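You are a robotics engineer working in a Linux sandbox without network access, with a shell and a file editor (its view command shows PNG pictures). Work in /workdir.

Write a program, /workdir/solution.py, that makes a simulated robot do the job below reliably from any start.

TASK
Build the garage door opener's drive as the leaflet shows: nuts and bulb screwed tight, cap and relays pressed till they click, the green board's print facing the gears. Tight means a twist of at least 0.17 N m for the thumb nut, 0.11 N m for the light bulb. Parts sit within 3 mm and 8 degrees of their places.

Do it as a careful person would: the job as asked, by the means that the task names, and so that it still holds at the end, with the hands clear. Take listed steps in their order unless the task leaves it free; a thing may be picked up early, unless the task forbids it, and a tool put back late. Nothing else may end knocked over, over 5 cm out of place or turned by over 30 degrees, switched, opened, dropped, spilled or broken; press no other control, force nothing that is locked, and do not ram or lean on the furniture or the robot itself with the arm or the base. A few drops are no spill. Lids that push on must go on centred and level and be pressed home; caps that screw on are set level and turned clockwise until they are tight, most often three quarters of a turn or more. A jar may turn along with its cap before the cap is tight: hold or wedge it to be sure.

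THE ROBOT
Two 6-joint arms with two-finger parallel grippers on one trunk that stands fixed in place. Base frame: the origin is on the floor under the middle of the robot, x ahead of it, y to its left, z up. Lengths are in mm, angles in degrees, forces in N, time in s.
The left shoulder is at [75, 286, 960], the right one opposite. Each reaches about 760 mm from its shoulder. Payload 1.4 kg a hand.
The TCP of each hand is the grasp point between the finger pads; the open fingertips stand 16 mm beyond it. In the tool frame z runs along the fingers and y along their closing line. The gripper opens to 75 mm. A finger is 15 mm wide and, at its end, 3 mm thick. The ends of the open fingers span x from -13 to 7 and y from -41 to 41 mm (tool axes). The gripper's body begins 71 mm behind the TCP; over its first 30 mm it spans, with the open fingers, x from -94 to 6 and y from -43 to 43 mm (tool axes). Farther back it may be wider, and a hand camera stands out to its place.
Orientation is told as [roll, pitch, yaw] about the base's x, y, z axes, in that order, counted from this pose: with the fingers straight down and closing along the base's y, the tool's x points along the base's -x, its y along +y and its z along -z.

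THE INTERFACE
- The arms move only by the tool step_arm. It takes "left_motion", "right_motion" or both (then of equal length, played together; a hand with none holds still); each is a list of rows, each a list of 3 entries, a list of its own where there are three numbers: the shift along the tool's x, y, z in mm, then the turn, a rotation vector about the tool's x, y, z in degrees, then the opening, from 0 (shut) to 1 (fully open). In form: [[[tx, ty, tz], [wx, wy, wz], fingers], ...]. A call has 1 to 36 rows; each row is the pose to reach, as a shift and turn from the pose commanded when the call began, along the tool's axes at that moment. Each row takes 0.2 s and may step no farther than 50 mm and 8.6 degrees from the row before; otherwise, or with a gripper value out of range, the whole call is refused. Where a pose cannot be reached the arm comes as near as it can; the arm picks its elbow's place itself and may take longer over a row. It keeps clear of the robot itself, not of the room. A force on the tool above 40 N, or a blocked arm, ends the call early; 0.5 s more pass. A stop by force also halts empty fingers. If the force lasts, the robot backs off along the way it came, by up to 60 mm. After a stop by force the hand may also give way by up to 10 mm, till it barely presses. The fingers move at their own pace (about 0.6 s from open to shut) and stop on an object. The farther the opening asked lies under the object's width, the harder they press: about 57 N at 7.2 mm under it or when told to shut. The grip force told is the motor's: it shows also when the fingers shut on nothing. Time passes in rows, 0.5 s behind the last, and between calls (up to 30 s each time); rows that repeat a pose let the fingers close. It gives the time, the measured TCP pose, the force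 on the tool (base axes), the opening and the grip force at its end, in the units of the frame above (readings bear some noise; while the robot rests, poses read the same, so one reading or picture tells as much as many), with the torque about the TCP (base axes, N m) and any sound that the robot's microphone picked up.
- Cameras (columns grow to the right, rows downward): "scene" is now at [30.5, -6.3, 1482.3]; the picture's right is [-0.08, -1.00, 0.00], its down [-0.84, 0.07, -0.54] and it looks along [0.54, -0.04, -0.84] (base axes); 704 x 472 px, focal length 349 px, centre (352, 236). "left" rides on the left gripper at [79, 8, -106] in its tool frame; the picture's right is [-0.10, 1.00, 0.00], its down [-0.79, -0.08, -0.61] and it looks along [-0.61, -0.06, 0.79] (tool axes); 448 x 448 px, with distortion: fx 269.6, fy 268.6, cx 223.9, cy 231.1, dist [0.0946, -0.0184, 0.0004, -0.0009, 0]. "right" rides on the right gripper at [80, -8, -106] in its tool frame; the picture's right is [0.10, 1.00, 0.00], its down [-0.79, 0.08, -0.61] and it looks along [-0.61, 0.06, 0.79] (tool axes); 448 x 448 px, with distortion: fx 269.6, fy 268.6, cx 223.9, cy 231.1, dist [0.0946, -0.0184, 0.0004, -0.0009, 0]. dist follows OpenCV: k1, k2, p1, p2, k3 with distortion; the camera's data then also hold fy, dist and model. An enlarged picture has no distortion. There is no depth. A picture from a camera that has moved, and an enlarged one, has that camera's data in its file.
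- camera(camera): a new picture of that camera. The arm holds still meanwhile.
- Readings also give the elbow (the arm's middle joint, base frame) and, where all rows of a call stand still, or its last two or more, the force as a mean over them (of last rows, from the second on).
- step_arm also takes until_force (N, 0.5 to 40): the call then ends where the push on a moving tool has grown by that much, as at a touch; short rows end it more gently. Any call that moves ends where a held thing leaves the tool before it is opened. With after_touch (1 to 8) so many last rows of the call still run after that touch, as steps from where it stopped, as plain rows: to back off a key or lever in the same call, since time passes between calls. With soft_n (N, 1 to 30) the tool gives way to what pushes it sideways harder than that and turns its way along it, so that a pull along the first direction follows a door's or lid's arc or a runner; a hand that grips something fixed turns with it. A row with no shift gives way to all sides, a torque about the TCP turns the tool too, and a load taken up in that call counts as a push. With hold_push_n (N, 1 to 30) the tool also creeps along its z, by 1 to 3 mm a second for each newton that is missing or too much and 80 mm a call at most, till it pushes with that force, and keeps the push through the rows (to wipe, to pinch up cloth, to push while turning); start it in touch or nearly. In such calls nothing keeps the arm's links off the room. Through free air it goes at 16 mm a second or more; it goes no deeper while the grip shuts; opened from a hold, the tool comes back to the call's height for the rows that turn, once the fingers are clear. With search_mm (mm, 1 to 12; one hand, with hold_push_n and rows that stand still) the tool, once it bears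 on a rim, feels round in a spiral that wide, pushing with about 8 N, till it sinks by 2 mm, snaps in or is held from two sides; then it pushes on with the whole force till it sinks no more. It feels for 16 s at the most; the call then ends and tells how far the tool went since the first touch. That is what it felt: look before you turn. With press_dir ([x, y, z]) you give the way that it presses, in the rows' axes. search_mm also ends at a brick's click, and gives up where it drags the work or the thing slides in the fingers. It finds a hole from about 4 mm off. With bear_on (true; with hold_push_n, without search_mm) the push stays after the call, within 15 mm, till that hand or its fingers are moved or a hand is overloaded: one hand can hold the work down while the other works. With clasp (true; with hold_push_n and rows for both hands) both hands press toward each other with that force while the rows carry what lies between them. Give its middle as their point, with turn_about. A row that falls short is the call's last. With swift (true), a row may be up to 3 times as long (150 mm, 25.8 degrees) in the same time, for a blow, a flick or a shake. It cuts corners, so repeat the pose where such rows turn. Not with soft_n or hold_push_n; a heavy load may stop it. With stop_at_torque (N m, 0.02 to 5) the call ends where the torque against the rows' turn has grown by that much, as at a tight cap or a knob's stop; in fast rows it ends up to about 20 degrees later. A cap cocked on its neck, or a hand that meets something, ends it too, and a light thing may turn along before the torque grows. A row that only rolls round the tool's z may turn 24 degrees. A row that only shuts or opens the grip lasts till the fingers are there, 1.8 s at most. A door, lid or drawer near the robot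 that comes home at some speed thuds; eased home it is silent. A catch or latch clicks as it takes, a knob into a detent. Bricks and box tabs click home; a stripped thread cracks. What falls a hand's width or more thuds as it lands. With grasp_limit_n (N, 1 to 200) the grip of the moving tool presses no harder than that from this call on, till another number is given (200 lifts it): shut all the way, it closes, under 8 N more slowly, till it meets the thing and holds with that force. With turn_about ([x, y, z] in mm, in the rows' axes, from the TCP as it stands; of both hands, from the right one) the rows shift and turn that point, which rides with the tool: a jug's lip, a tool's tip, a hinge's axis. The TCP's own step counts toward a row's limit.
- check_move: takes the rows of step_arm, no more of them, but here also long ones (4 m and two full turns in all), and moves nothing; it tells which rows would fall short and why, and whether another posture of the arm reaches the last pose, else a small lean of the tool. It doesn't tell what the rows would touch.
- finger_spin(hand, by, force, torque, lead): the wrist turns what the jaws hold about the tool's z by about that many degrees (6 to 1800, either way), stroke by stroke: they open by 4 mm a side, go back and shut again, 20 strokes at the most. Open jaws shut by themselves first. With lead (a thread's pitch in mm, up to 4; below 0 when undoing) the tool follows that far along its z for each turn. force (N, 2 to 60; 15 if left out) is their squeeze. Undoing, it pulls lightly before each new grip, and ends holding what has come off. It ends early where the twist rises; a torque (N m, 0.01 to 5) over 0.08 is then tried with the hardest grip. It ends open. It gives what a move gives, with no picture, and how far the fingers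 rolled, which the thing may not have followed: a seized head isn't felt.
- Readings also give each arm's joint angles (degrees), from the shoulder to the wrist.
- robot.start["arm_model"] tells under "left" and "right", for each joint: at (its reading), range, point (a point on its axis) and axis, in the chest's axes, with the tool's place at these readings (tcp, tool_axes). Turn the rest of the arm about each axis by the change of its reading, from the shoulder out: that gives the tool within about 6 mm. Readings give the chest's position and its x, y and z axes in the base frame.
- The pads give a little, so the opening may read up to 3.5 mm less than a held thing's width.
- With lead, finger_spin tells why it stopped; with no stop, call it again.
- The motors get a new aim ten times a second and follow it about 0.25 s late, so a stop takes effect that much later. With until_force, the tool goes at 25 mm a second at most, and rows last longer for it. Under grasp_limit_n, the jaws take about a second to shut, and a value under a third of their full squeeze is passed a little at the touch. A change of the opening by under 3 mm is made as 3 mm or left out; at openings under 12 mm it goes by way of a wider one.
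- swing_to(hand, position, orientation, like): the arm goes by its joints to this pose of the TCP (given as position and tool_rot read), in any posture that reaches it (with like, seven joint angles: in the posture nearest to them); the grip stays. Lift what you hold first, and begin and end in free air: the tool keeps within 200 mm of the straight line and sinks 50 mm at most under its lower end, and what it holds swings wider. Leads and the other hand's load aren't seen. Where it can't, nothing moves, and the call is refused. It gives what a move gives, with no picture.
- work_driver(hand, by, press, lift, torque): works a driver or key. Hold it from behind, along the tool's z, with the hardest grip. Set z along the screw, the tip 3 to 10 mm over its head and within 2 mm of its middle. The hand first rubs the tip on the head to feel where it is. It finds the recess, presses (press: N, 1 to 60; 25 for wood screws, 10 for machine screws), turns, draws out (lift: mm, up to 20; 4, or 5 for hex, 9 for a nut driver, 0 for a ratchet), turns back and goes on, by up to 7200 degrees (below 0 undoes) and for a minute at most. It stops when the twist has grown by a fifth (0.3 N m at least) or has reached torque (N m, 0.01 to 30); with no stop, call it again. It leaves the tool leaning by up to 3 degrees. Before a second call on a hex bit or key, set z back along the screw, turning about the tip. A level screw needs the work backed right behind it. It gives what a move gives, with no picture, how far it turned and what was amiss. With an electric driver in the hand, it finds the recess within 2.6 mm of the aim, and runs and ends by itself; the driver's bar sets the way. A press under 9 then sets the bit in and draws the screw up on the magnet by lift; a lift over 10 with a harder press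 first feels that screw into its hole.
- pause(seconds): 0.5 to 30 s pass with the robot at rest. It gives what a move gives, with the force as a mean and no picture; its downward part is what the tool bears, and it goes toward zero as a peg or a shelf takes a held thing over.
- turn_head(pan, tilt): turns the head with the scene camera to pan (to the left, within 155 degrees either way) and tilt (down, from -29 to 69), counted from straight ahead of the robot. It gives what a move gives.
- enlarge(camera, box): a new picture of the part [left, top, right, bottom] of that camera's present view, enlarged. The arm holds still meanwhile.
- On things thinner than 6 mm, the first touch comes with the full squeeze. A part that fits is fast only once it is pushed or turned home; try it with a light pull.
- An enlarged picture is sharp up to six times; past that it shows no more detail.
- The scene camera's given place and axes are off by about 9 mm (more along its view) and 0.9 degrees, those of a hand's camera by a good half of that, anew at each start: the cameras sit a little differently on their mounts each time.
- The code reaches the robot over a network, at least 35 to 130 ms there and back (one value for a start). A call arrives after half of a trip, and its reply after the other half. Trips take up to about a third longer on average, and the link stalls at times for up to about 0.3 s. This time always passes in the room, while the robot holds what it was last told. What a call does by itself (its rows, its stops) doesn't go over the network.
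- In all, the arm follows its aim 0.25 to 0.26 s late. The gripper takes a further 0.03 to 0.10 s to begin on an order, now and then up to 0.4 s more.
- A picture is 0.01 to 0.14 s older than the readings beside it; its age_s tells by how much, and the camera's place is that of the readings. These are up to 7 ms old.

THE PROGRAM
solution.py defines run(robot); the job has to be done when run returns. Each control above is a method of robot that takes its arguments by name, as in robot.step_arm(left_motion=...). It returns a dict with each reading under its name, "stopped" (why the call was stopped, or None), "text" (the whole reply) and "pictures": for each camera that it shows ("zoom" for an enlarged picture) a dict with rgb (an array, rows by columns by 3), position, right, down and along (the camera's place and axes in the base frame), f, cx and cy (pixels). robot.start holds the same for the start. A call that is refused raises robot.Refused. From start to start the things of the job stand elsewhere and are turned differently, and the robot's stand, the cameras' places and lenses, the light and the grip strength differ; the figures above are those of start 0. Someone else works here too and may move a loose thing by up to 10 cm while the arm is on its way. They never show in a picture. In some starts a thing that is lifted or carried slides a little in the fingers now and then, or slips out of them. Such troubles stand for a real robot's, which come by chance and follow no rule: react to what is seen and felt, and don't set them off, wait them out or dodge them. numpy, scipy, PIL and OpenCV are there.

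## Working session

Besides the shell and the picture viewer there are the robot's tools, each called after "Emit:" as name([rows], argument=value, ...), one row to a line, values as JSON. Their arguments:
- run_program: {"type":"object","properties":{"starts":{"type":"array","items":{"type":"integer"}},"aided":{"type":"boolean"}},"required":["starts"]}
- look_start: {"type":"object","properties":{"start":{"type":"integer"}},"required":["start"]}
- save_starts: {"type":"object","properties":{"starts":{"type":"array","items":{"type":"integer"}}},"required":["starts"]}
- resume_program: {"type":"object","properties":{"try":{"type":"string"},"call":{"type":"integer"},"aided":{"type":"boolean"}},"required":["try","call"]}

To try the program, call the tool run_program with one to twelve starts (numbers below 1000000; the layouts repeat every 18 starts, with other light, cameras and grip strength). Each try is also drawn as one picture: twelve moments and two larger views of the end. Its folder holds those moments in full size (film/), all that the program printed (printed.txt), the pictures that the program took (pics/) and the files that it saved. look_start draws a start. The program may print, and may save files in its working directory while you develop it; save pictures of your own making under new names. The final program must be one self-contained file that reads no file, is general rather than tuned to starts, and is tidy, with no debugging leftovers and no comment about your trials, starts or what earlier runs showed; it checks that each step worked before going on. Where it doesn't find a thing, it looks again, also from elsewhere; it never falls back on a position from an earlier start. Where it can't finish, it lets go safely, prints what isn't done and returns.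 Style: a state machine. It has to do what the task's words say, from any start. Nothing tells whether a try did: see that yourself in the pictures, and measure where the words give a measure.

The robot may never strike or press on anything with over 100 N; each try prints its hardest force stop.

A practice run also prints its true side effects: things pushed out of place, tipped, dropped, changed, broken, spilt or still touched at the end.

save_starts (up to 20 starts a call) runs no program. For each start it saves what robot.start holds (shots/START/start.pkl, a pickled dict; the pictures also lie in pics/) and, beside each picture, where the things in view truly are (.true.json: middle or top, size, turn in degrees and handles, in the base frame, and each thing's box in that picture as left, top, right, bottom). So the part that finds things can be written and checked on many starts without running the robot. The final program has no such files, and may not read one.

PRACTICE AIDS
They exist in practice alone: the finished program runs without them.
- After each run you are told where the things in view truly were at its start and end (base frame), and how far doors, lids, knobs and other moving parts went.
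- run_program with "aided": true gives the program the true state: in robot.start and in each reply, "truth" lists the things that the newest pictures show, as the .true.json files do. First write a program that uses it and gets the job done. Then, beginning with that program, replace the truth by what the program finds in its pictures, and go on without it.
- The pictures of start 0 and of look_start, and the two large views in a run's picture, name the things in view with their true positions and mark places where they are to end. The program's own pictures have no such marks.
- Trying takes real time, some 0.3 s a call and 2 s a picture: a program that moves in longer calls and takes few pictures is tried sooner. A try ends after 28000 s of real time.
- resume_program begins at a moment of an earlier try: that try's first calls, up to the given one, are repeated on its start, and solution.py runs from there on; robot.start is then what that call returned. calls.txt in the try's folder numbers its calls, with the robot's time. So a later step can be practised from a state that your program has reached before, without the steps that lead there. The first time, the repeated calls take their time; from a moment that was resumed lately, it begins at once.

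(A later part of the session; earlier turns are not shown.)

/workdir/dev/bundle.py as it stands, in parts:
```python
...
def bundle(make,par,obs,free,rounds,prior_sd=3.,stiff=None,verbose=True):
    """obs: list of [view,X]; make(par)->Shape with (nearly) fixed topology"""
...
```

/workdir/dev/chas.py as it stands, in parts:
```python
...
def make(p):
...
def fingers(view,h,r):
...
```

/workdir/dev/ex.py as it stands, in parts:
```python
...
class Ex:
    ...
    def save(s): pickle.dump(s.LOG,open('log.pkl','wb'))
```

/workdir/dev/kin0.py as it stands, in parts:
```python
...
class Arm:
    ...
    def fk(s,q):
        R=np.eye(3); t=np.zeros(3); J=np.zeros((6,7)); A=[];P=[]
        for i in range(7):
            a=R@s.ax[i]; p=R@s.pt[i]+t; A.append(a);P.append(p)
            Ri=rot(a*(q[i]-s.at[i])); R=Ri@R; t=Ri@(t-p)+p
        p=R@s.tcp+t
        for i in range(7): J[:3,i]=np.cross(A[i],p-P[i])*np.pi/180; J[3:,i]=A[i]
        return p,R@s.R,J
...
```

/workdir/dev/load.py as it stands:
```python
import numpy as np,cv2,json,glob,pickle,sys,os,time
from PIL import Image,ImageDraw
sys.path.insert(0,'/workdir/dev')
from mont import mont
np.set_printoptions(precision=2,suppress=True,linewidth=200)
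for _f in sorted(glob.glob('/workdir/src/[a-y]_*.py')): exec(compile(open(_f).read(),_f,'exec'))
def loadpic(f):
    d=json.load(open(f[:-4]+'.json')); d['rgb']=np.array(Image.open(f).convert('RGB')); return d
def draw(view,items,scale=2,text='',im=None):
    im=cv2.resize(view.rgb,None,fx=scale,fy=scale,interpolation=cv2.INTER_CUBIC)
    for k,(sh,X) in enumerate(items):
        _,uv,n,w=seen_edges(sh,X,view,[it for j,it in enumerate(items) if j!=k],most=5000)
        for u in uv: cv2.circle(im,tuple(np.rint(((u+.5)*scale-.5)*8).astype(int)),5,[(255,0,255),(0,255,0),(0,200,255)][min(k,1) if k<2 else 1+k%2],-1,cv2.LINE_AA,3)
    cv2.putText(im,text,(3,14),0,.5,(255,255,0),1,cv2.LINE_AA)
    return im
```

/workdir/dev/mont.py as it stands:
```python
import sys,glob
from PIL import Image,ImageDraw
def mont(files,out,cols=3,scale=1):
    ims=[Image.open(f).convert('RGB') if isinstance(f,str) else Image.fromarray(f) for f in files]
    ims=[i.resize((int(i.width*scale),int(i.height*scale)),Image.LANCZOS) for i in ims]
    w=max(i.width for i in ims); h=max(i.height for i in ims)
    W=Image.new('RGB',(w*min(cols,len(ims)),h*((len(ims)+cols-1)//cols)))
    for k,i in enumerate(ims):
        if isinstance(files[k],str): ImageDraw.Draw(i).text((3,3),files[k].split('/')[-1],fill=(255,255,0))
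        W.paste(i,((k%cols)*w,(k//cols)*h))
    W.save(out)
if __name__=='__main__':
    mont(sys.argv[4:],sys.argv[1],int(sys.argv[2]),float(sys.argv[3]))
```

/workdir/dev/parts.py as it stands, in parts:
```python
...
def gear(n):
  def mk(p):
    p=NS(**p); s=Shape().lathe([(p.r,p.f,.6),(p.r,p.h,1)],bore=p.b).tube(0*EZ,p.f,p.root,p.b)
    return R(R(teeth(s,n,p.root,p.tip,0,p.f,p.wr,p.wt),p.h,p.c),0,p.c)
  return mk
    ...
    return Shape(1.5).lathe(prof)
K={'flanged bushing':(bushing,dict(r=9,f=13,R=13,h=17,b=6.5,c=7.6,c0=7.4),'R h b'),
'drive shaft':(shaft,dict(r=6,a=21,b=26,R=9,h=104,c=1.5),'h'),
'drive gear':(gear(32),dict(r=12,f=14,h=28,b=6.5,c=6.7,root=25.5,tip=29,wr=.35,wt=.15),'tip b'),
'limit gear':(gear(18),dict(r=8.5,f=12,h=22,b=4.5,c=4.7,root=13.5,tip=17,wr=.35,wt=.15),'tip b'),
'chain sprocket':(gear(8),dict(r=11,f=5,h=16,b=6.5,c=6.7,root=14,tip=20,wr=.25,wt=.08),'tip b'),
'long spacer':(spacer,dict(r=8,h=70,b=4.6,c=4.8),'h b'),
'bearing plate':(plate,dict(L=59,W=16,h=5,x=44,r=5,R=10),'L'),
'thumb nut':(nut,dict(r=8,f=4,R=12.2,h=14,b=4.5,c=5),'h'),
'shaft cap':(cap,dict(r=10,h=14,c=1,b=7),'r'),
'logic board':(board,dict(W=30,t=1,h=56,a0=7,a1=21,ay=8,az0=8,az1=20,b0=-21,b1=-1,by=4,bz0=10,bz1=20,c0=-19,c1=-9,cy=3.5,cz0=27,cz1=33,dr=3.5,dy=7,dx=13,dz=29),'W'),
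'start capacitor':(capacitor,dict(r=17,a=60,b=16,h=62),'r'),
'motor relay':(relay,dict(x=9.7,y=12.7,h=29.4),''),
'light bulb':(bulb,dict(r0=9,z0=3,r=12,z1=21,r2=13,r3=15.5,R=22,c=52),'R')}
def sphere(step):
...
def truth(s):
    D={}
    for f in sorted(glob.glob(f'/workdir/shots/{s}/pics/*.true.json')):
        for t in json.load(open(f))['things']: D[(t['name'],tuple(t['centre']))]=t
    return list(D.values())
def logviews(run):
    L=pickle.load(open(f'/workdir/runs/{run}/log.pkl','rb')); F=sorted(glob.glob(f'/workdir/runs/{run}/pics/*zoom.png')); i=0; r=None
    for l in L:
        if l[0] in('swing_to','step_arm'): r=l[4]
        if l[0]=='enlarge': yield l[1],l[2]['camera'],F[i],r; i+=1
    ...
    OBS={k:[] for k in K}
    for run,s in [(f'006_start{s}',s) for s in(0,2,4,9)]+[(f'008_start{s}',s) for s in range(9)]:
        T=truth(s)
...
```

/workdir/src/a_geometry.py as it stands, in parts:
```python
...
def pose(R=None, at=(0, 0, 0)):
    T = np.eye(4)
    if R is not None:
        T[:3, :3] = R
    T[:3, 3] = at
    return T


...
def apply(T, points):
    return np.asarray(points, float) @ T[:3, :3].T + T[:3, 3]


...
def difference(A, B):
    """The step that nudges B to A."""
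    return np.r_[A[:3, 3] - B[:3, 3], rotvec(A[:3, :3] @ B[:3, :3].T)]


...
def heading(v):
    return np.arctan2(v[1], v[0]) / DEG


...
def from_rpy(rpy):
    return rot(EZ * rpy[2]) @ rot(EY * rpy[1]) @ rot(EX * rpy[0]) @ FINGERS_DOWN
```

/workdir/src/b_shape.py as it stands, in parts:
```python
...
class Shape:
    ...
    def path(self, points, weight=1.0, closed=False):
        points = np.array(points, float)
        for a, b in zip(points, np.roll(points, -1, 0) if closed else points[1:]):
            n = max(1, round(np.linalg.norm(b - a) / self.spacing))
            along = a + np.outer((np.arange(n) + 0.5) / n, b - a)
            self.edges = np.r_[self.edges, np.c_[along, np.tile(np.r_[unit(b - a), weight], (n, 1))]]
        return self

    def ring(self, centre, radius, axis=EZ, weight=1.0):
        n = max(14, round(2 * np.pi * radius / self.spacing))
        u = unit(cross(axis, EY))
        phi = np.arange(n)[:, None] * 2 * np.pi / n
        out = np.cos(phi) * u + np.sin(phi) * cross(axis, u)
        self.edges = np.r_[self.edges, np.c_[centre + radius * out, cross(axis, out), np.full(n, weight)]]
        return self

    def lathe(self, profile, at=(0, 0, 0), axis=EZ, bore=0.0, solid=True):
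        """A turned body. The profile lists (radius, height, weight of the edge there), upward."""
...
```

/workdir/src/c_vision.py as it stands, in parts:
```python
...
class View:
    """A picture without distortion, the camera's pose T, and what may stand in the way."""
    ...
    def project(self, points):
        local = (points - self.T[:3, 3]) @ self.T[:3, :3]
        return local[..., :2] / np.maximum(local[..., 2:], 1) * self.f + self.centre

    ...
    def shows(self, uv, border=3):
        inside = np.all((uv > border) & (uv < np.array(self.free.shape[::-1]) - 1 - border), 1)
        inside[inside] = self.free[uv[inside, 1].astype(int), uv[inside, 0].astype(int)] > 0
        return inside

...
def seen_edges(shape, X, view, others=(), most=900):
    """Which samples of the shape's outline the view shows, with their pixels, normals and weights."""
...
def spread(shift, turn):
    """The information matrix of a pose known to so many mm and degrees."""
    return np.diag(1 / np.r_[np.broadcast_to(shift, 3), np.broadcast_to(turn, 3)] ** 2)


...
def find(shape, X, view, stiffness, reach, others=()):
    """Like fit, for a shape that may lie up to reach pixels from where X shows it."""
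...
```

View /tmp/a.png

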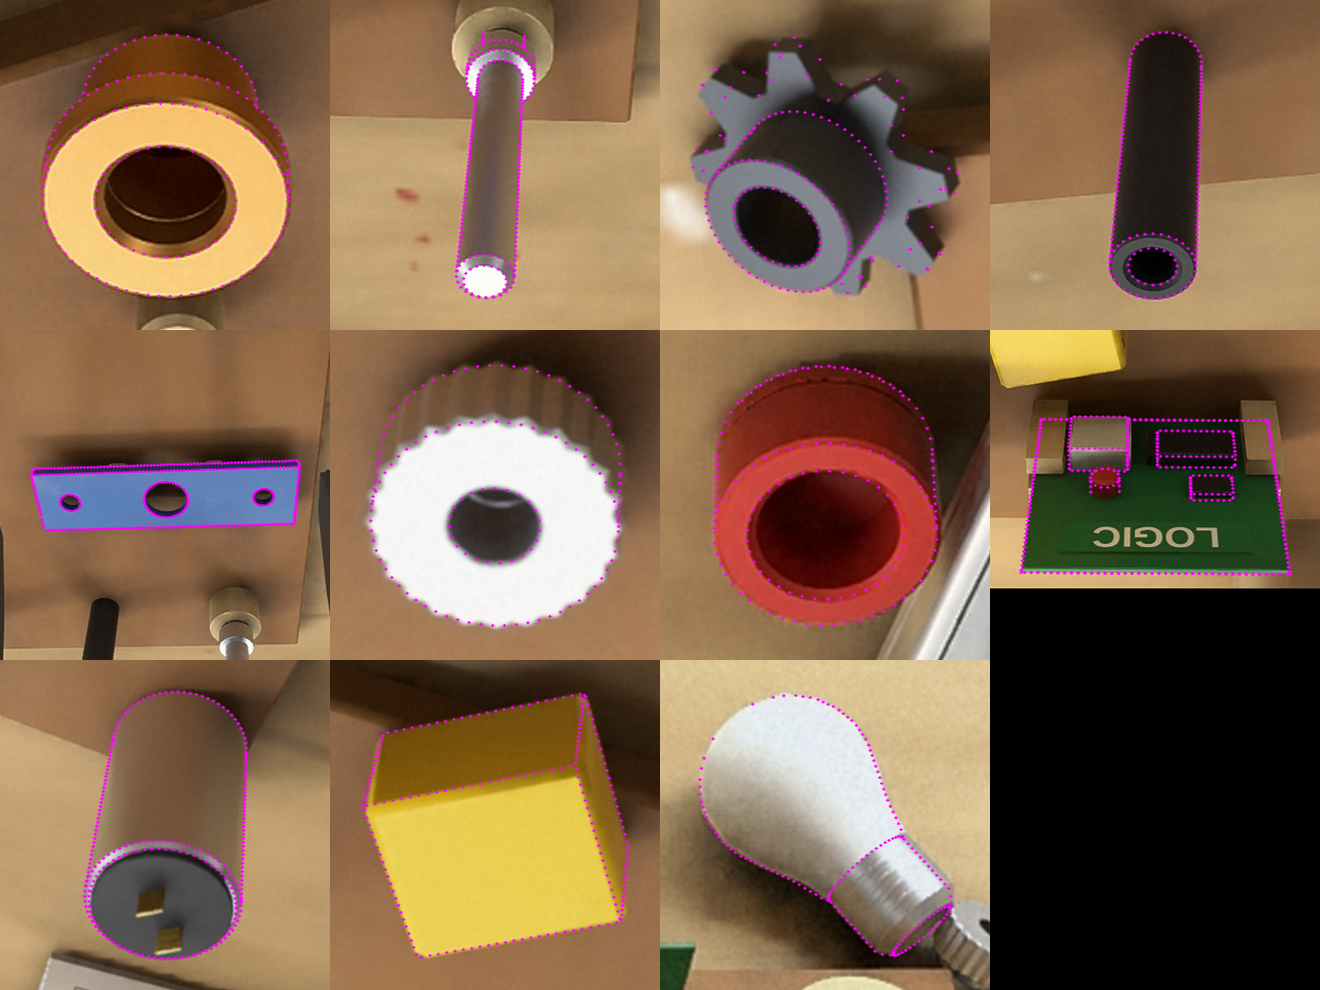

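```bash
cd /workdir/dev; cat > t.py <<'E'
from load import *
from kin0 import Arm
for run,s in (('005_start0',0),('005_start1',1),('005_start2',2),('007_start0',0)):
  st=pickle.load(open(f'/workdir/shots/{s}/start.pkl','rb'))
  L=pickle.load(open(f'/workdir/runs/{run}/log.pkl','rb'))
  for h in('left','right'):
    A=Arm(st,h); D=[];Tq=[]
    for l in L:
        if l[0]!='step_arm' or h+'_motion' not in l[2] or len(l)<6: continue
        r=l[4]; q=np.array(r[h+'_joint angles']); _,_,J=A.fk(q)
        J[:3]*=180/np.pi/1000
        D.append(l[3][h]-q); Tq.append(-J.T@np.r_[r[h+'_contact_force'],r[h+'_torque']])
    if len(D)<5: continue
    D=np.array(D);Tq=np.array(Tq); o=[]
    for j in(0,1,3,4,5,6):
        k,b=np.polyfit(D[:,j],Tq[:,j],1); o.append(f'{k*57.3:5.1f}({b:+.2f},{np.std(Tq[:,j]-k*D[:,j]-b):.2f})')
    print(run,h,len(D),' '.join(o))
print(L[-4][4]['text'])
print(D.round(1))
E
python3 t.py
```

```text
005_start0 left 74  22.5(+0.01,0.22)  23.7(-0.01,0.39)  67.7(+0.14,0.67)  22.7(+0.06,0.48)  -4.4(-0.01,0.09)   5.6(-0.01,0.03)
005_start1 left 74  28.2(-0.01,0.22)  17.9(-0.04,0.39)  58.1(+0.06,0.75)  19.0(-0.00,0.55)  -2.8(+0.00,0.09)   4.9(+0.01,0.04)
005_start2 left 74  32.1(-0.00,0.26)  22.9(-0.07,0.38)  40.1(+0.06,0.74)  -5.2(+0.01,0.51)  -4.1(-0.01,0.10)   5.1(+0.00,0.04)
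007_start0 right 10  75.3(+0.03,0.15) -12.4(-0.00,0.29)  77.0(+0.16,0.51)  17.1(+0.11,0.58)  14.4(+0.03,0.08)   7.9(-0.02,0.03)
clock: 27.3
left_position: [199.9, 479.9, 997.1]
left_tool_rot: [-0.3, 0.3, -0.2]
left_contact_force: [-0.4, -0.4, -1.0]
left_torque: [0.03, -0.01, 0.0]
left_finger_gap: 0.0
left_gripper_force: 38.2
left_joint angles: [-44.3, -2.9, 0.0, 103.6, 79.7, 90.0, -44.5]
left_elbow: [65.1, 305.1, 1224.1]
right_position: [392.3, -9.4, 773.3]
right_tool_rot: [-0.8, -21.1, 30.7]
right_contact_force: [1.5, 0.8, -1.3]
right_torque: [-0.03, -0.08, 0.03]
right_finger_gap: 0.0
right_gripper_force: 44.0
right_joint angles: [42.0, 40.6, 0.0, 98.7, 20.0, 94.9, 10.5]
right_elbow: [203.0, -171.9, 1160.1]
right joints allow a turn about the tool's z of: [110.0, -130.0]
chest position: [-0.1, 0.1, 960.1]
chest axes: [[1.0, 0.0, 0.0], [0.0, 1.0, 0.0], [0.0, 0.0, 1.0]]
head pan, tilt: [0.1, 55.1]
[[-0.2  0.4  0.  -0.2 -0.   0.1  0.1]
 [-0.2  0.7  0.   0.5 -0.5 -0.  -0. ]
 [ 0.2 -1.1  0.   0.7 -0.5  0.2  0.5]
 [ 0.5 -1.   0.   0.7  1.4 -0.4  0.7]
 [ 0.8 -0.9  0.   0.9  2.9 -1.1  0.8]
 [ 1.1 -0.9  0.   1.3  4.3 -1.9  1.1]
 [ 1.5 -0.8  0.   1.4  5.6 -3.   1.2]
 [-0.1  0.   0.   0.2  0.9 -0.8  0.7]
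 [-0.2  0.9  0.  -0.7  0.4 -0.3 -0.1]
 [-0.1 -0.7  0.  -0.8  0.4 -0.3  0.1]]
```

```bash
cd /workdir/dev; cat > t.py <<'E'
from parts import *
import chas
cp=pickle.load(open('/tmp/ch1.pkl','rb'))[0]; CH=chas.make(cp)
ims=[]
for s in (0,3):
    T=truth(s); ch=T[0]; C=pose(rot(EZ*ch['yaw']),ch['centre'][:2]+[740]); V=[View(loadpic(f)) for tag,cam,f,r in logviews(f'008_start{s}') if cam=='scene']
    m=find(CH,C,V[0],spread(15,2),50); m=fit(CH,m.X,V[:1],m.X,spread(15,2),(8,5,3)); fix=C@inv(m.X); print(m.score)
    for v in V: v.T=fix@v.T
    for nm,v in(('bearing plate',V[1]),('logic board',V[4])):
        t=[t for t in T if t['name']==nm][0]; F=pose(rot(EZ*t['yaw']),t['centre'][:2]+[752])
        xs=np.arange(-160,160,.5); ys=np.arange(150,-230,-.5) if nm[0]=='b' else np.arange(100,-280,-.5)
        P=np.stack([*np.meshgrid(xs,ys),np.zeros((len(ys),len(xs)))],-1); uv=v.project(apply(F,P)).astype(np.float32)
        im=cv2.remap(v.rgb,uv[...,0],uv[...,1],cv2.INTER_CUBIC)
        for x in range(-150,160,50): cv2.line(im,(int((x+160)*2),0),(int((x+160)*2),760),(0,255,255)); cv2.putText(im,str(x),(int((x+160)*2),12),0,.45,(0,0,0))
        for y in range(-250,160,50): k=int((ys[0]-y)*2); cv2.line(im,(0,k),(640,k),(0,255,255)); cv2.putText(im,str(y),(2,k-2),0,.45,(0,0,0))
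        ims.append(im)
mont(ims[:2]+ims[3:],'/tmp/a.png',3,.9)
E
python3 t.py
```

```text
0.7812713840200725
0.7825716026610668
```

View /tmp/a.png

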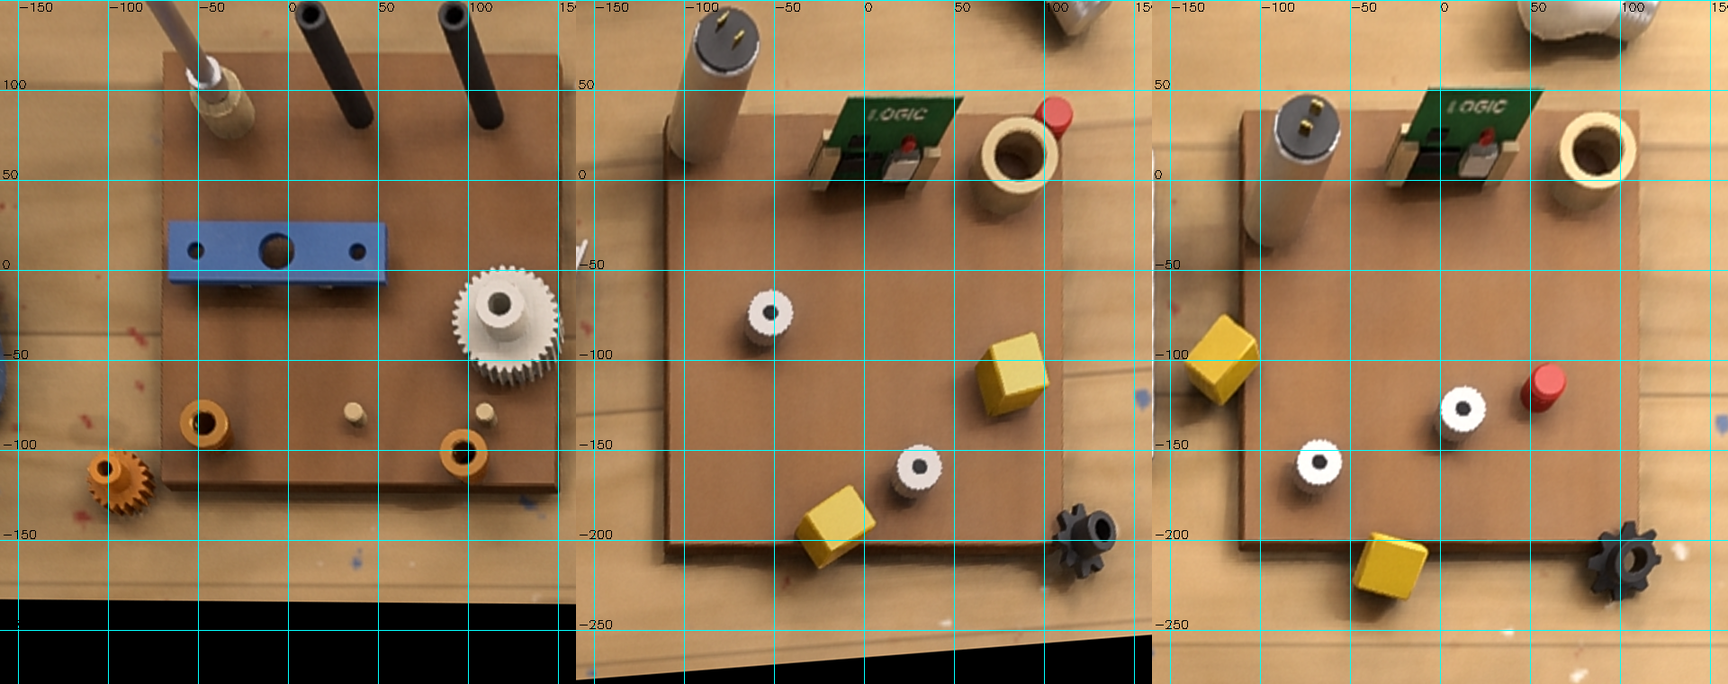

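```bash
cd /workdir/dev; cat > t.py <<'E'
from parts import *
import chas
cp=pickle.load(open('/tmp/ch1.pkl','rb'))[0]; CH=chas.make(cp)
def base(p): return Shape(3).box((-p.W,-p.H,0),(p.W,p.H,12))
def trayA(p):
    p=NS(**p); s=base(p); s.spacing=1.5
    s.lathe([(p.hr,12,1),(p.hr,p.hz,1)],(p.hx,p.hy,0))
    for x in(p.p1,p.p2): s.lathe([(p.pr,12,1),(p.pr,p.pz,1)],(x,p.py,0))
    return s
def trayB(p):
    p=NS(**p); s=base(p); s.spacing=1.5
    s.lathe([(p.r,12,1),(p.r,p.z,1)],(p.x,p.y,0),bore=p.i).ring(np.array((p.x,p.y,p.z)),p.i)
    for g in(-1,1):
        s.box((g*p.bx-p.bw,p.y0,12),(g*p.bx+p.bw,p.y1,p.bz))
    return s
A=[];B=[]
for s in range(9):
    T=truth(s); ch=T[0]; C=pose(rot(EZ*ch['yaw']),ch['centre'][:2]+[740]); V=[View(loadpic(f)) for tag,cam,f,r in logviews(f'008_start{s}') if cam=='scene']
    m=find(CH,C,V[0],spread(15,2),50); m=fit(CH,m.X,V[:1],m.X,spread(15,2),(8,5,3)); fix=C@inv(m.X)
    for v in V: v.T=fix@v.T
    for nm,vs,off,O in(('bearing plate',V[1:4],(40,0,0),A),('logic board',V[4:7],(0,-82,0),B)):
        t=[t for t in T if t['name']==nm][0]; F=pose(rot(EZ*t['yaw']),t['centre'][:2]+[740])@pose(None,off)
        O+=[[v,F.copy()] for v in vs]
st=spread([3,3,1],[.2,.2,2])
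pa=dict(W=110,H=120,hr=11,hz=30,hx=-72,hy=84,p1=0,p2=72,py=-84,pr=5,pz=20); bundle(trayA,pa,A,list(pa),(8,6,5,4,3),2,st,False)
pb=dict(W=110,H=120,r=21,i=14,z=30,x=78,y=82,bx=28,bw=4,y0=76,y1=81,bz=38); bundle(trayB,pb,B,list(pb),(8,6,5,4,3),2,st,False)
print([difference(a[1],pose(rot(EZ*heading(a[1][:3,0])),np.r_[a[1][:2,3],740]))[2:5].round(1) for a in A[::3]+B[::3]])
ims=[draw(A[2][0],[(trayA(pa),A[2][1])],1.2),draw(B[11][0],[(trayB(pb),B[11][1])],1.2)]
OBS=pickle.load(open('/tmp/pobs.pkl','rb'))
for n in('drive gear','limit gear','chain sprocket'):
    mk,par,fixed=K[n]; par=dict(par); obs=[]
    if n[0]=='c': par.update(f=6,wr=.39,wt=.12)
    best=max(o[4] for o in OBS[n])
    for f,cam,r,X,sc in OBS[n]:
        if sc<.72*best: continue
        v=View(loadpic(f)); obs.append([v,X])
        if cam!='scene': chas.fingers(v,cam,r)
    sc=bundle(mk,par,obs,[k for k in par if k not in fixed.split()+['h']],(12,10,8,6,5,4,3,3),prior_sd=1.,verbose=False); print(np.round(sc[:6],2))
    ims.append(draw(obs[0][0],[(mk(par),obs[0][1])],2)[100:666,100:800])
mont(ims[:4],'/tmp/a.png',2,1)
E
python3 t.py
```

```text
W=109.86, H=119.75, hr=12.04, hz=29.02(?0.2), hx=-71.48, hy=83.14, p1=0.55, p2=72.58, py=-84.54, pr=4.56, pz=21.29(?0.2)
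W=109.95, H=119.92, r=20.69, i=14.06, z=27.77, x=78.36, y=84.63, bx=27.22, bw=4.61, y0=77.46, y1=82.30, bz=36.14
[array([0.2, 0.1, 0.2]), array([-0.5,  0.1, -0.1]), array([0.3, 0.1, 0.1]), array([ 0.3, -0.1,  0. ]), array([-0.6,  0.1, -0.1]), array([ 0.3, -0.2,  0.2]), array([1.1, 0.1, 0.2]), array([ 0.1, -0.2,  0.1]), array([-0.6, -0.1, -0. ]), array([-1. ,  0.2,  0.2]), array([-3.4,  0.2, -0.3]), array([-0.6,  0.2,  0. ]), array([-0.2,  0. ,  0.1]), array([-1.2,  0.3,  0. ]), array([-0.7,  0.1,  0.1]), array([-0.8,  0.1,  0. ]), array([-0.5,  0.3, -0. ]), array([-0.5,  0.2, -0. ])]
r=12.54, f=14.17, c=6.34, root=26.11, wr=0.53, wt=0.02
[0.61 0.58 0.6  0.67 0.63 0.63]
r=8.28, f=10.06, c=4.35, root=14.13, wr=0.37, wt=0.14
[0.72 0.71 0.72 0.77 0.69 0.8 ]
r=10.80, f=4.30, c=6.49, root=14.11, wr=0.38, wt=0.12
[0.79 0.73 0.76 0.84 0.76 0.85]
```

View /tmp/a.png

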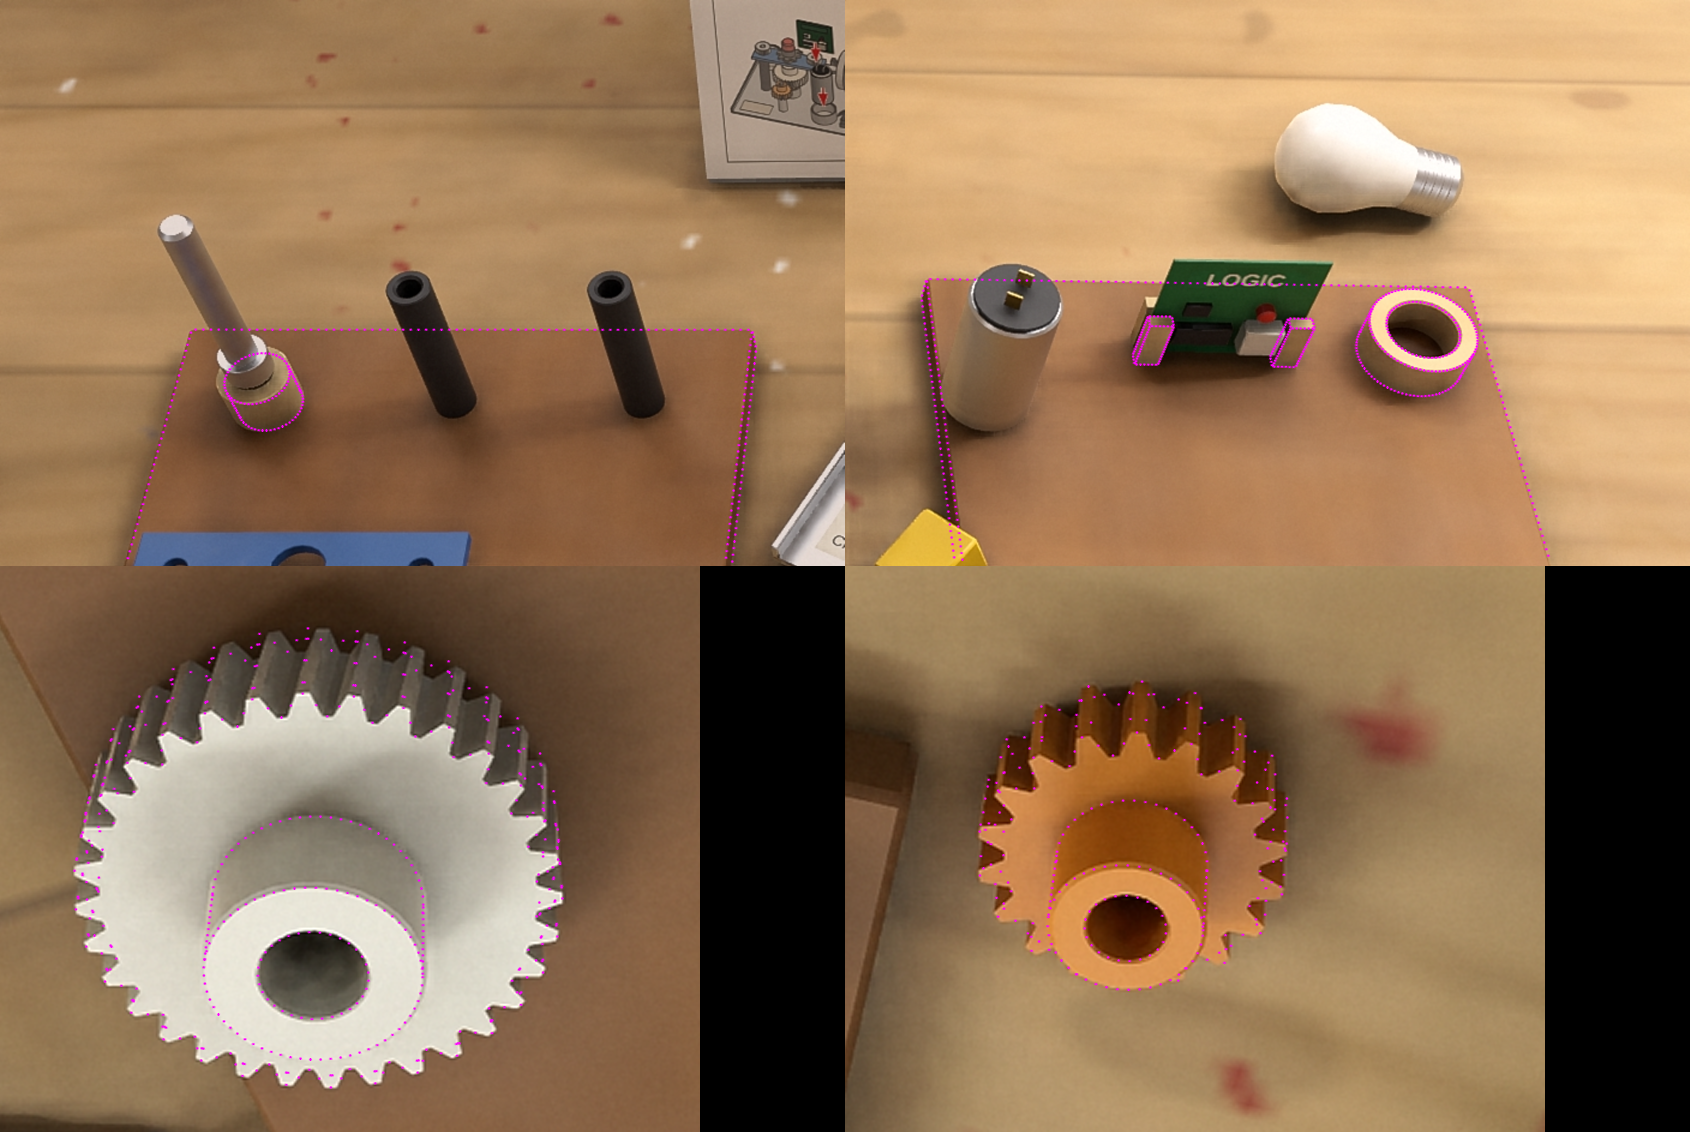

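```bash
cd /workdir/dev; cat > t.py <<'E'
from parts import *
OBS=pickle.load(open('/tmp/pobs.pkl','rb'))
for n,r,z in(('drive gear',27.6,14),('limit gear',15.5,10)):
    for f,cam,_,X,sc in OBS[n][:3]:
        v=View(loadpic(f)); a=np.arange(720)/2; uv=v.project(apply(X,np.c_[r*np.cos(a*DEG),r*np.sin(a*DEG),a*0+z])).astype(np.float32)
        g=cv2.remap(v.soft[...,0],uv[None,:,0],uv[None,:,1],1)[0]; F=abs(np.fft.rfft(g)); F[:8]=0; print(n,np.argsort(-F)[:3],np.sort(-F)[:3].round())
def fing(p,gap=75):
    p=NS(**p); s=Shape(1.0); o=gap/2
    for g in(-1,1):
        s.path([(6.5,g*(o+p.t0),14.5),(6.5,g*(o+p.t1),p.z1),(6.5,g*(o+p.t2),-45)])
        s.path([(p.xb,g*(o+p.i0),14.5),(p.xb-.87*35,g*(o+p.i1),-20.5)])
        s.path([(5,g*(o+p.e0),16),(p.xe,g*(o+p.e1),16)],3)
        s.path([(6.5,g*(o+p.j0),0),(6.5,g*(o+p.j1),-45)],.3)
    return s
par=dict(t0=2.6,t1=7.5,z1=-14,t2=19.6,xb=-6.5,i0=0,i1=1.5,e0=1,e1=0.5,xe=-4,j0=1,j1=3.5)
obs=[];N=[]
for s in range(9):
    for tag,cam,f,r in logviews(f'008_start{s}'):
        if tag=='finger' and r[cam+'_finger_gap']>74:
            v=View(loadpic(f)); X=pose(from_rpy(r[cam+'_tool_rot']),r[cam+'_position']); N.append(X)
            m=find(fing(par),X,v,spread(6,.6),25); obs.append([v,m.X])
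sc=bundle(fing,par,obs,list(par),(6,5,4,3,3,2),1.,spread(6,.1),False); print(np.round(sc,2))
D=[]
for (v,X),X0 in zip(obs,N):
    m=fit(fing(par),X,[v],pose(X0[:3,:3],X[:3,3]),spread(6,.6),(4,3,2)); D.append(difference(inv(X0)@m.X,np.eye(4)))
D=np.array(D); print(D[:6]); print(D.mean(0),D.std(0))
mont([draw(obs[i][0],[(fing(par),obs[i][1])],3)[500:1100,200:1150] for i in(0,3)],'/tmp/a.png',2,.9)
E
python3 t.py
```

```text
drive gear [32 96 64] [-26890.  -4954.  -3608.]
drive gear [32 96 31] [-29041.  -5002.  -3737.]
drive gear [32 96 31] [-30214.  -5317.  -4739.]
limit gear [18 17 53] [-11125.  -9712.  -2747.]
limit gear [18 17 16] [-13513. -12050.  -4260.]
limit gear [18 17 16] [-12053. -10692.  -3833.]
t0=3.07(?0.3), t1=7.68(?0.3), z1=-13.37(?0.5), t2=20.30(?0.3), xb=-6.96(?0.5), i0=0.43(?0.3), i1=1.47(?0.3), e0=0.83(?0.3), e1=0.65(?0.3), xe=-4.00(?1.0), j0=0.33(?0.3), j1=2.66(?0.3)
[0.92 0.93 0.9  0.95 0.92 0.92 0.91 0.95 0.92 0.95 0.92 0.9  0.93 0.94 0.94 0.94 0.91 0.91]
[[ -1.86  -4.45  -1.98  -0.31  -0.42  -0.33]
 [ -0.93  -2.98   3.45  -0.28  -0.8   -0.02]
 [ -0.37  -4.64   1.48  -0.17  -1.02   0.36]
 [  2.27   6.32  -2.94  -0.81  -1.49   0.66]
 [ -4.67  -0.66   2.76  -0.12  -1.34  -0.14]
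 [  7.6    3.83 -13.76  -0.24  -1.    -0.19]]
[-0.97  0.08 -0.48 -0.22 -1.09  0.  ] [3.44 2.88 4.48 0.28 0.26 0.34]
```

View /tmp/a.png

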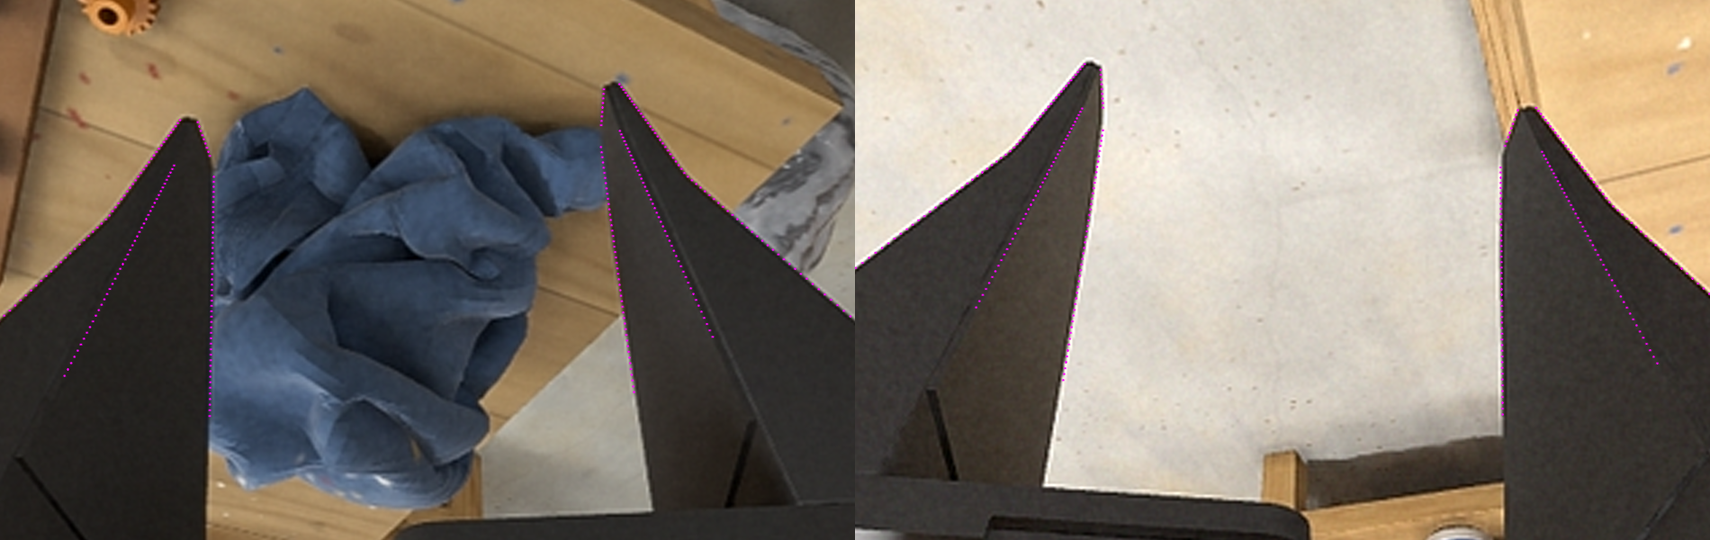

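```bash
cd /workdir/dev; python3 - <<'E'
s=open('t.py').read()
s=s[:s.index("for n,r,z in")]+'''
for cnt in(16,17,18):
    par=dict(r=8.3,f=10,h=22,b=4.35,c=4.4,root=14.1,tip=17,wr=.37,wt=.14); sh=gear(cnt)(par); obs=[]
    for f,cam,r,X,sc in OBS['limit gear'][:3]+OBS['limit gear'][4:]:
        v=View(loadpic(f)); obs.append([v,max([fit(sh,X@pose(rot(EZ*a)),[v],X@pose(rot(EZ*a)),spread(5,5),(8,5,3)) for a in range(0,22,4)],key=lambda m:m.score).X])
    print(cnt,np.round(bundle(gear(cnt),par,obs,'r f c root wr wt'.split(),(6,5,4,3),1.,verbose=False),2))
'''+s[s.index('def fing'):]
s=s.replace("sc=bundle(fing,par,obs,list(par),(6,5,4,3,3,2),1.,spread(6,.1),False); print(np.round(sc,2))","""for it in range(4):
    for o,X0 in zip(obs,N): o[1]=fit(fing(par),o[1],o[:1],pose(X0[:3,:3],o[1][:3,3]),spread(6,.01),(6,4)).X
    sc=bundle(fing,par,obs,list(par),(5,4,3),.5,spread(6,.01),False)
print(np.round(sc,2))""")
open('t.py','w').write(s)
E
python3 t.py
```

```text
r=8.38, f=9.97, c=4.40, root=14.46, wr=0.37, wt=0.12
16 [0.59 0.57 0.59 0.67 0.67 0.73 0.68 0.73 0.73 0.68 0.76 0.68]
r=8.36, f=9.73, c=4.43, root=14.26, wr=0.36, wt=0.14
17 [0.61 0.59 0.6  0.69 0.67 0.75 0.72 0.73 0.75 0.71 0.78 0.7 ]
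r=8.28, f=10.03, c=4.35, root=14.13, wr=0.37, wt=0.14
18 [0.73 0.71 0.73 0.77 0.69 0.8  0.79 0.8  0.81 0.77 0.84 0.73]
t0=2.51(?0.2), t1=7.70(?0.2), z1=-13.59(?0.4), t2=20.92(?0.2), xb=-6.31(?0.4), i0=0.16(?0.2), i1=1.40(?0.2), e0=0.88(?0.2), e1=0.61(?0.2), xe=-4.00(?0.5), j0=0.02(?0.2), j1=3.42(?0.2)
t0=2.65(?0.2), t1=7.77(?0.2), z1=-13.29(?0.4), t2=21.16(?0.2), xb=-6.27(?0.4), i0=0.17(?0.2), i1=1.41(?0.2), e0=0.82(?0.2), e1=0.60(?0.2), xe=-4.00(?0.5), j0=0.19(?0.2), j1=3.06(?0.2)
t0=2.72(?0.2), t1=7.78(?0.2), z1=-13.07(?0.4), t2=21.25(?0.2), xb=-6.28(?0.4), i0=0.17(?0.2), i1=1.41(?0.2), e0=0.78(?0.2), e1=0.58(?0.2), xe=-4.00(?0.5), j0=0.26(?0.2), j1=3.04(?0.2)
t0=2.76(?0.2), t1=7.78(?0.2), z1=-12.92(?0.4), t2=21.31(?0.2), xb=-6.31(?0.4), i0=0.16(?0.2), i1=1.42(?0.2), e0=0.75(?0.2), e1=0.56(?0.2), xe=-4.00(?0.5), j0=0.28(?0.2), j1=3.05(?0.2)
[0.88 0.92 0.85 0.72 0.91 0.92 0.9  0.91 0.89 0.93 0.91 0.84 0.88 0.91 0.92 0.92 0.9  0.77]
[[ -1.69  -4.46  -2.37  -0.47   0.65  -0.43]
 [ -0.78  -2.97   3.11  -0.23   0.25   0.01]
 [ -0.2   -4.65   1.1   -0.32   0.     0.26]
 [  2.42   6.34  -3.29  -0.66  -0.51   0.76]
 [ -4.51  -0.67   2.39  -0.23  -0.27  -0.21]
 [  7.75   3.85 -14.08  -0.09   0.03  -0.09]]
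[-0.81  0.09 -0.84 -0.22 -0.04  0.01] [3.43 2.89 4.47 0.25 0.26 0.34]
```

```bash
cd /workdir/dev; cat > t.py <<'E'
from parts import *
OBS=pickle.load(open('/tmp/pobs.pkl','rb')); PAR=pickle.load(open('/tmp/ppar.pkl','rb'))
ref={}
def feat(rgb): 
    L=np.log(rgb.astype(np.float32)+8); return np.stack([L[...,0]-L[...,1],L[...,1]-L[...,2],L.mean(-1)],-1)
for s in list(range(9))+[9]:
    f=f'/workdir/runs/008_start{s}/pics/004_scene.png' if s<9 else sorted(glob.glob('/workdir/runs/006_start9/pics/*scene.png'))[-1]
    v=View(loadpic(f)); P=np.stack([*np.meshgrid(np.arange(300,750,5.),np.arange(-550,550,5.))],-1).reshape(-1,2); uv=v.project(np.c_[P,P[:,0]*0+740]); uv=uv[v.shows(uv)].astype(int)
    ref[s]=np.median(feat(v.rgb[uv[:,1],uv[:,0]]),0); print(s,ref[s],end=' | ')
print()
W,H=1000,900; plot=np.full((H,W*2-200,3),30,np.uint8)
cols={'flanged bushing':(200,120,0),'limit gear':(255,80,0),'drive gear':(255,255,255),'chain sprocket':(120,120,255),'long spacer':(160,0,255),'bearing plate':(0,80,255),'thumb nut':(0,255,255),'shaft cap':(255,0,60),'logic board':(0,255,0),'start capacitor':(255,150,200),'motor relay':(255,255,0),'drive shaft':(150,200,150),'light bulb':(200,200,200)}
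def put(F,c):
    for a,b,l in F:
        for x,y in((350+a*500,550-b*300),(1200+(a+b)*200,300-l*250)):
            if 0<x<1800 and 0<y<H: plot[int(y):int(y)+2,int(x):int(x)+2]=c
rng=np.random.default_rng(0)
for s in range(9):
    for k in(7,8,10,11):
        v=View(loadpic(f'/workdir/runs/008_start{s}/pics/{k:03d}_zoom.png')); F=feat(cv2.GaussianBlur(v.rgb,(0,0),1)).reshape(-1,3); lum=np.percentile(F[:,2],70)
        put(F[rng.integers(len(F),size=500)]-np.r_[ref[s][:2],lum],(90,80,70))
for n,O in OBS.items():
    sh=K[n][0](PAR.get(n,K[n][1])); A=[]
    for f,cam,r,X,sc in O:
        if cam!='scene' or sc<.5: continue
        s=int(f.split('start')[1][0]); v=View(loadpic(f)); _,uv,_,_=seen_edges(sh,X,v); m=np.zeros(v.free.shape,np.uint8); cv2.fillConvexPoly(m,cv2.convexHull(uv.astype(np.int32)),1); m=cv2.erode(m,np.ones((7,7)))
        F=feat(cv2.GaussianBlur(v.rgb,(0,0),1)); lum=np.percentile(F[...,2],70); F=F[m>0]-np.r_[ref[s][:2],lum]; F=F[rng.integers(len(F),size=100)]; put(F,cols[n]); A.append(F)
    A=np.concatenate(A); print(n,np.percentile(A,[15,50,85],axis=0).T.round(2).tolist())
for x in(-.5,0,.5,1): cv2.putText(plot,str(x),(int(350+x*500),H-10),0,.5,(255,255,255))
for y in(-1,-.5,0,.5,1): cv2.putText(plot,str(y),(5,int(550-y*300)),0,.5,(255,255,255))
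for x in(-1,0,1,2): cv2.putText(plot,str(x),(int(1200+x*200),H-10),0,.5,(255,255,255))
for y in(-2,-1,0,.5): cv2.putText(plot,str(y),(1760,int(300-y*250)),0,.5,(255,255,255))
Image.fromarray(plot).save('/tmp/a.png')
E
python3 t.py
```

```text
0 [0.23 0.34 4.88] | 1 [0.14 0.27 5.06] | 2 [0.18 0.34 5.01] | 3 [0.22 0.33 5.01] | 4 [0.19 0.31 5.07] | 5 [0.17 0.31 4.96] | 6 [0.13 0.3  5.06] | 7 [0.16 0.3  5.09] | 8 [0.16 0.3  4.96] | 9 [0.18 0.31 5.11] | 
flanged bushing [[0.11, 0.19, 0.45], [0.25, 0.34, 0.64], [-1.62, -0.41, 0.05]]
drive shaft [[-0.11, -0.02, 0.01], [-0.3, -0.2, -0.09], [-0.49, -0.38, -0.14]]
drive gear [[-0.16, -0.15, -0.11], [-0.28, -0.24, -0.19], [-0.31, 0.31, 0.47]]
limit gear [[0.22, 0.32, 0.42], [0.32, 0.57, 0.91], [-1.16, -0.53, -0.09]]
chain sprocket [[-0.2, -0.14, -0.01], [-0.36, -0.31, -0.15], [-1.78, -0.97, -0.17]]
long spacer [[-0.13, -0.05, -0.01], [-0.29, -0.22, -0.19], [-1.54, -1.35, -1.13]]
bearing plate [[-0.49, -0.46, -0.42], [-0.68, -0.65, -0.63], [-0.66, -0.1, -0.06]]
thumb nut [[-0.19, -0.17, -0.03], [-0.32, -0.31, -0.16], [-0.7, 0.14, 0.4]]
shaft cap [[0.44, 0.54, 1.04], [-0.28, -0.23, 0.04], [-1.43, -0.23, -0.12]]
logic board [[-0.81, -0.61, -0.0], [-0.15, 0.25, 0.36], [-1.85, -1.37, -0.66]]
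start capacitor [[-0.18, -0.01, 0.06], [-0.32, -0.07, 0.03], [-0.7, -0.52, -0.09]]
motor relay [[-0.13, -0.08, 0.13], [0.2, 0.45, 1.27], [-0.99, 0.06, 0.16]]
light bulb [[-0.17, -0.13, -0.05], [-0.29, -0.25, -0.11], [-0.28, 0.08, 0.28]]
```

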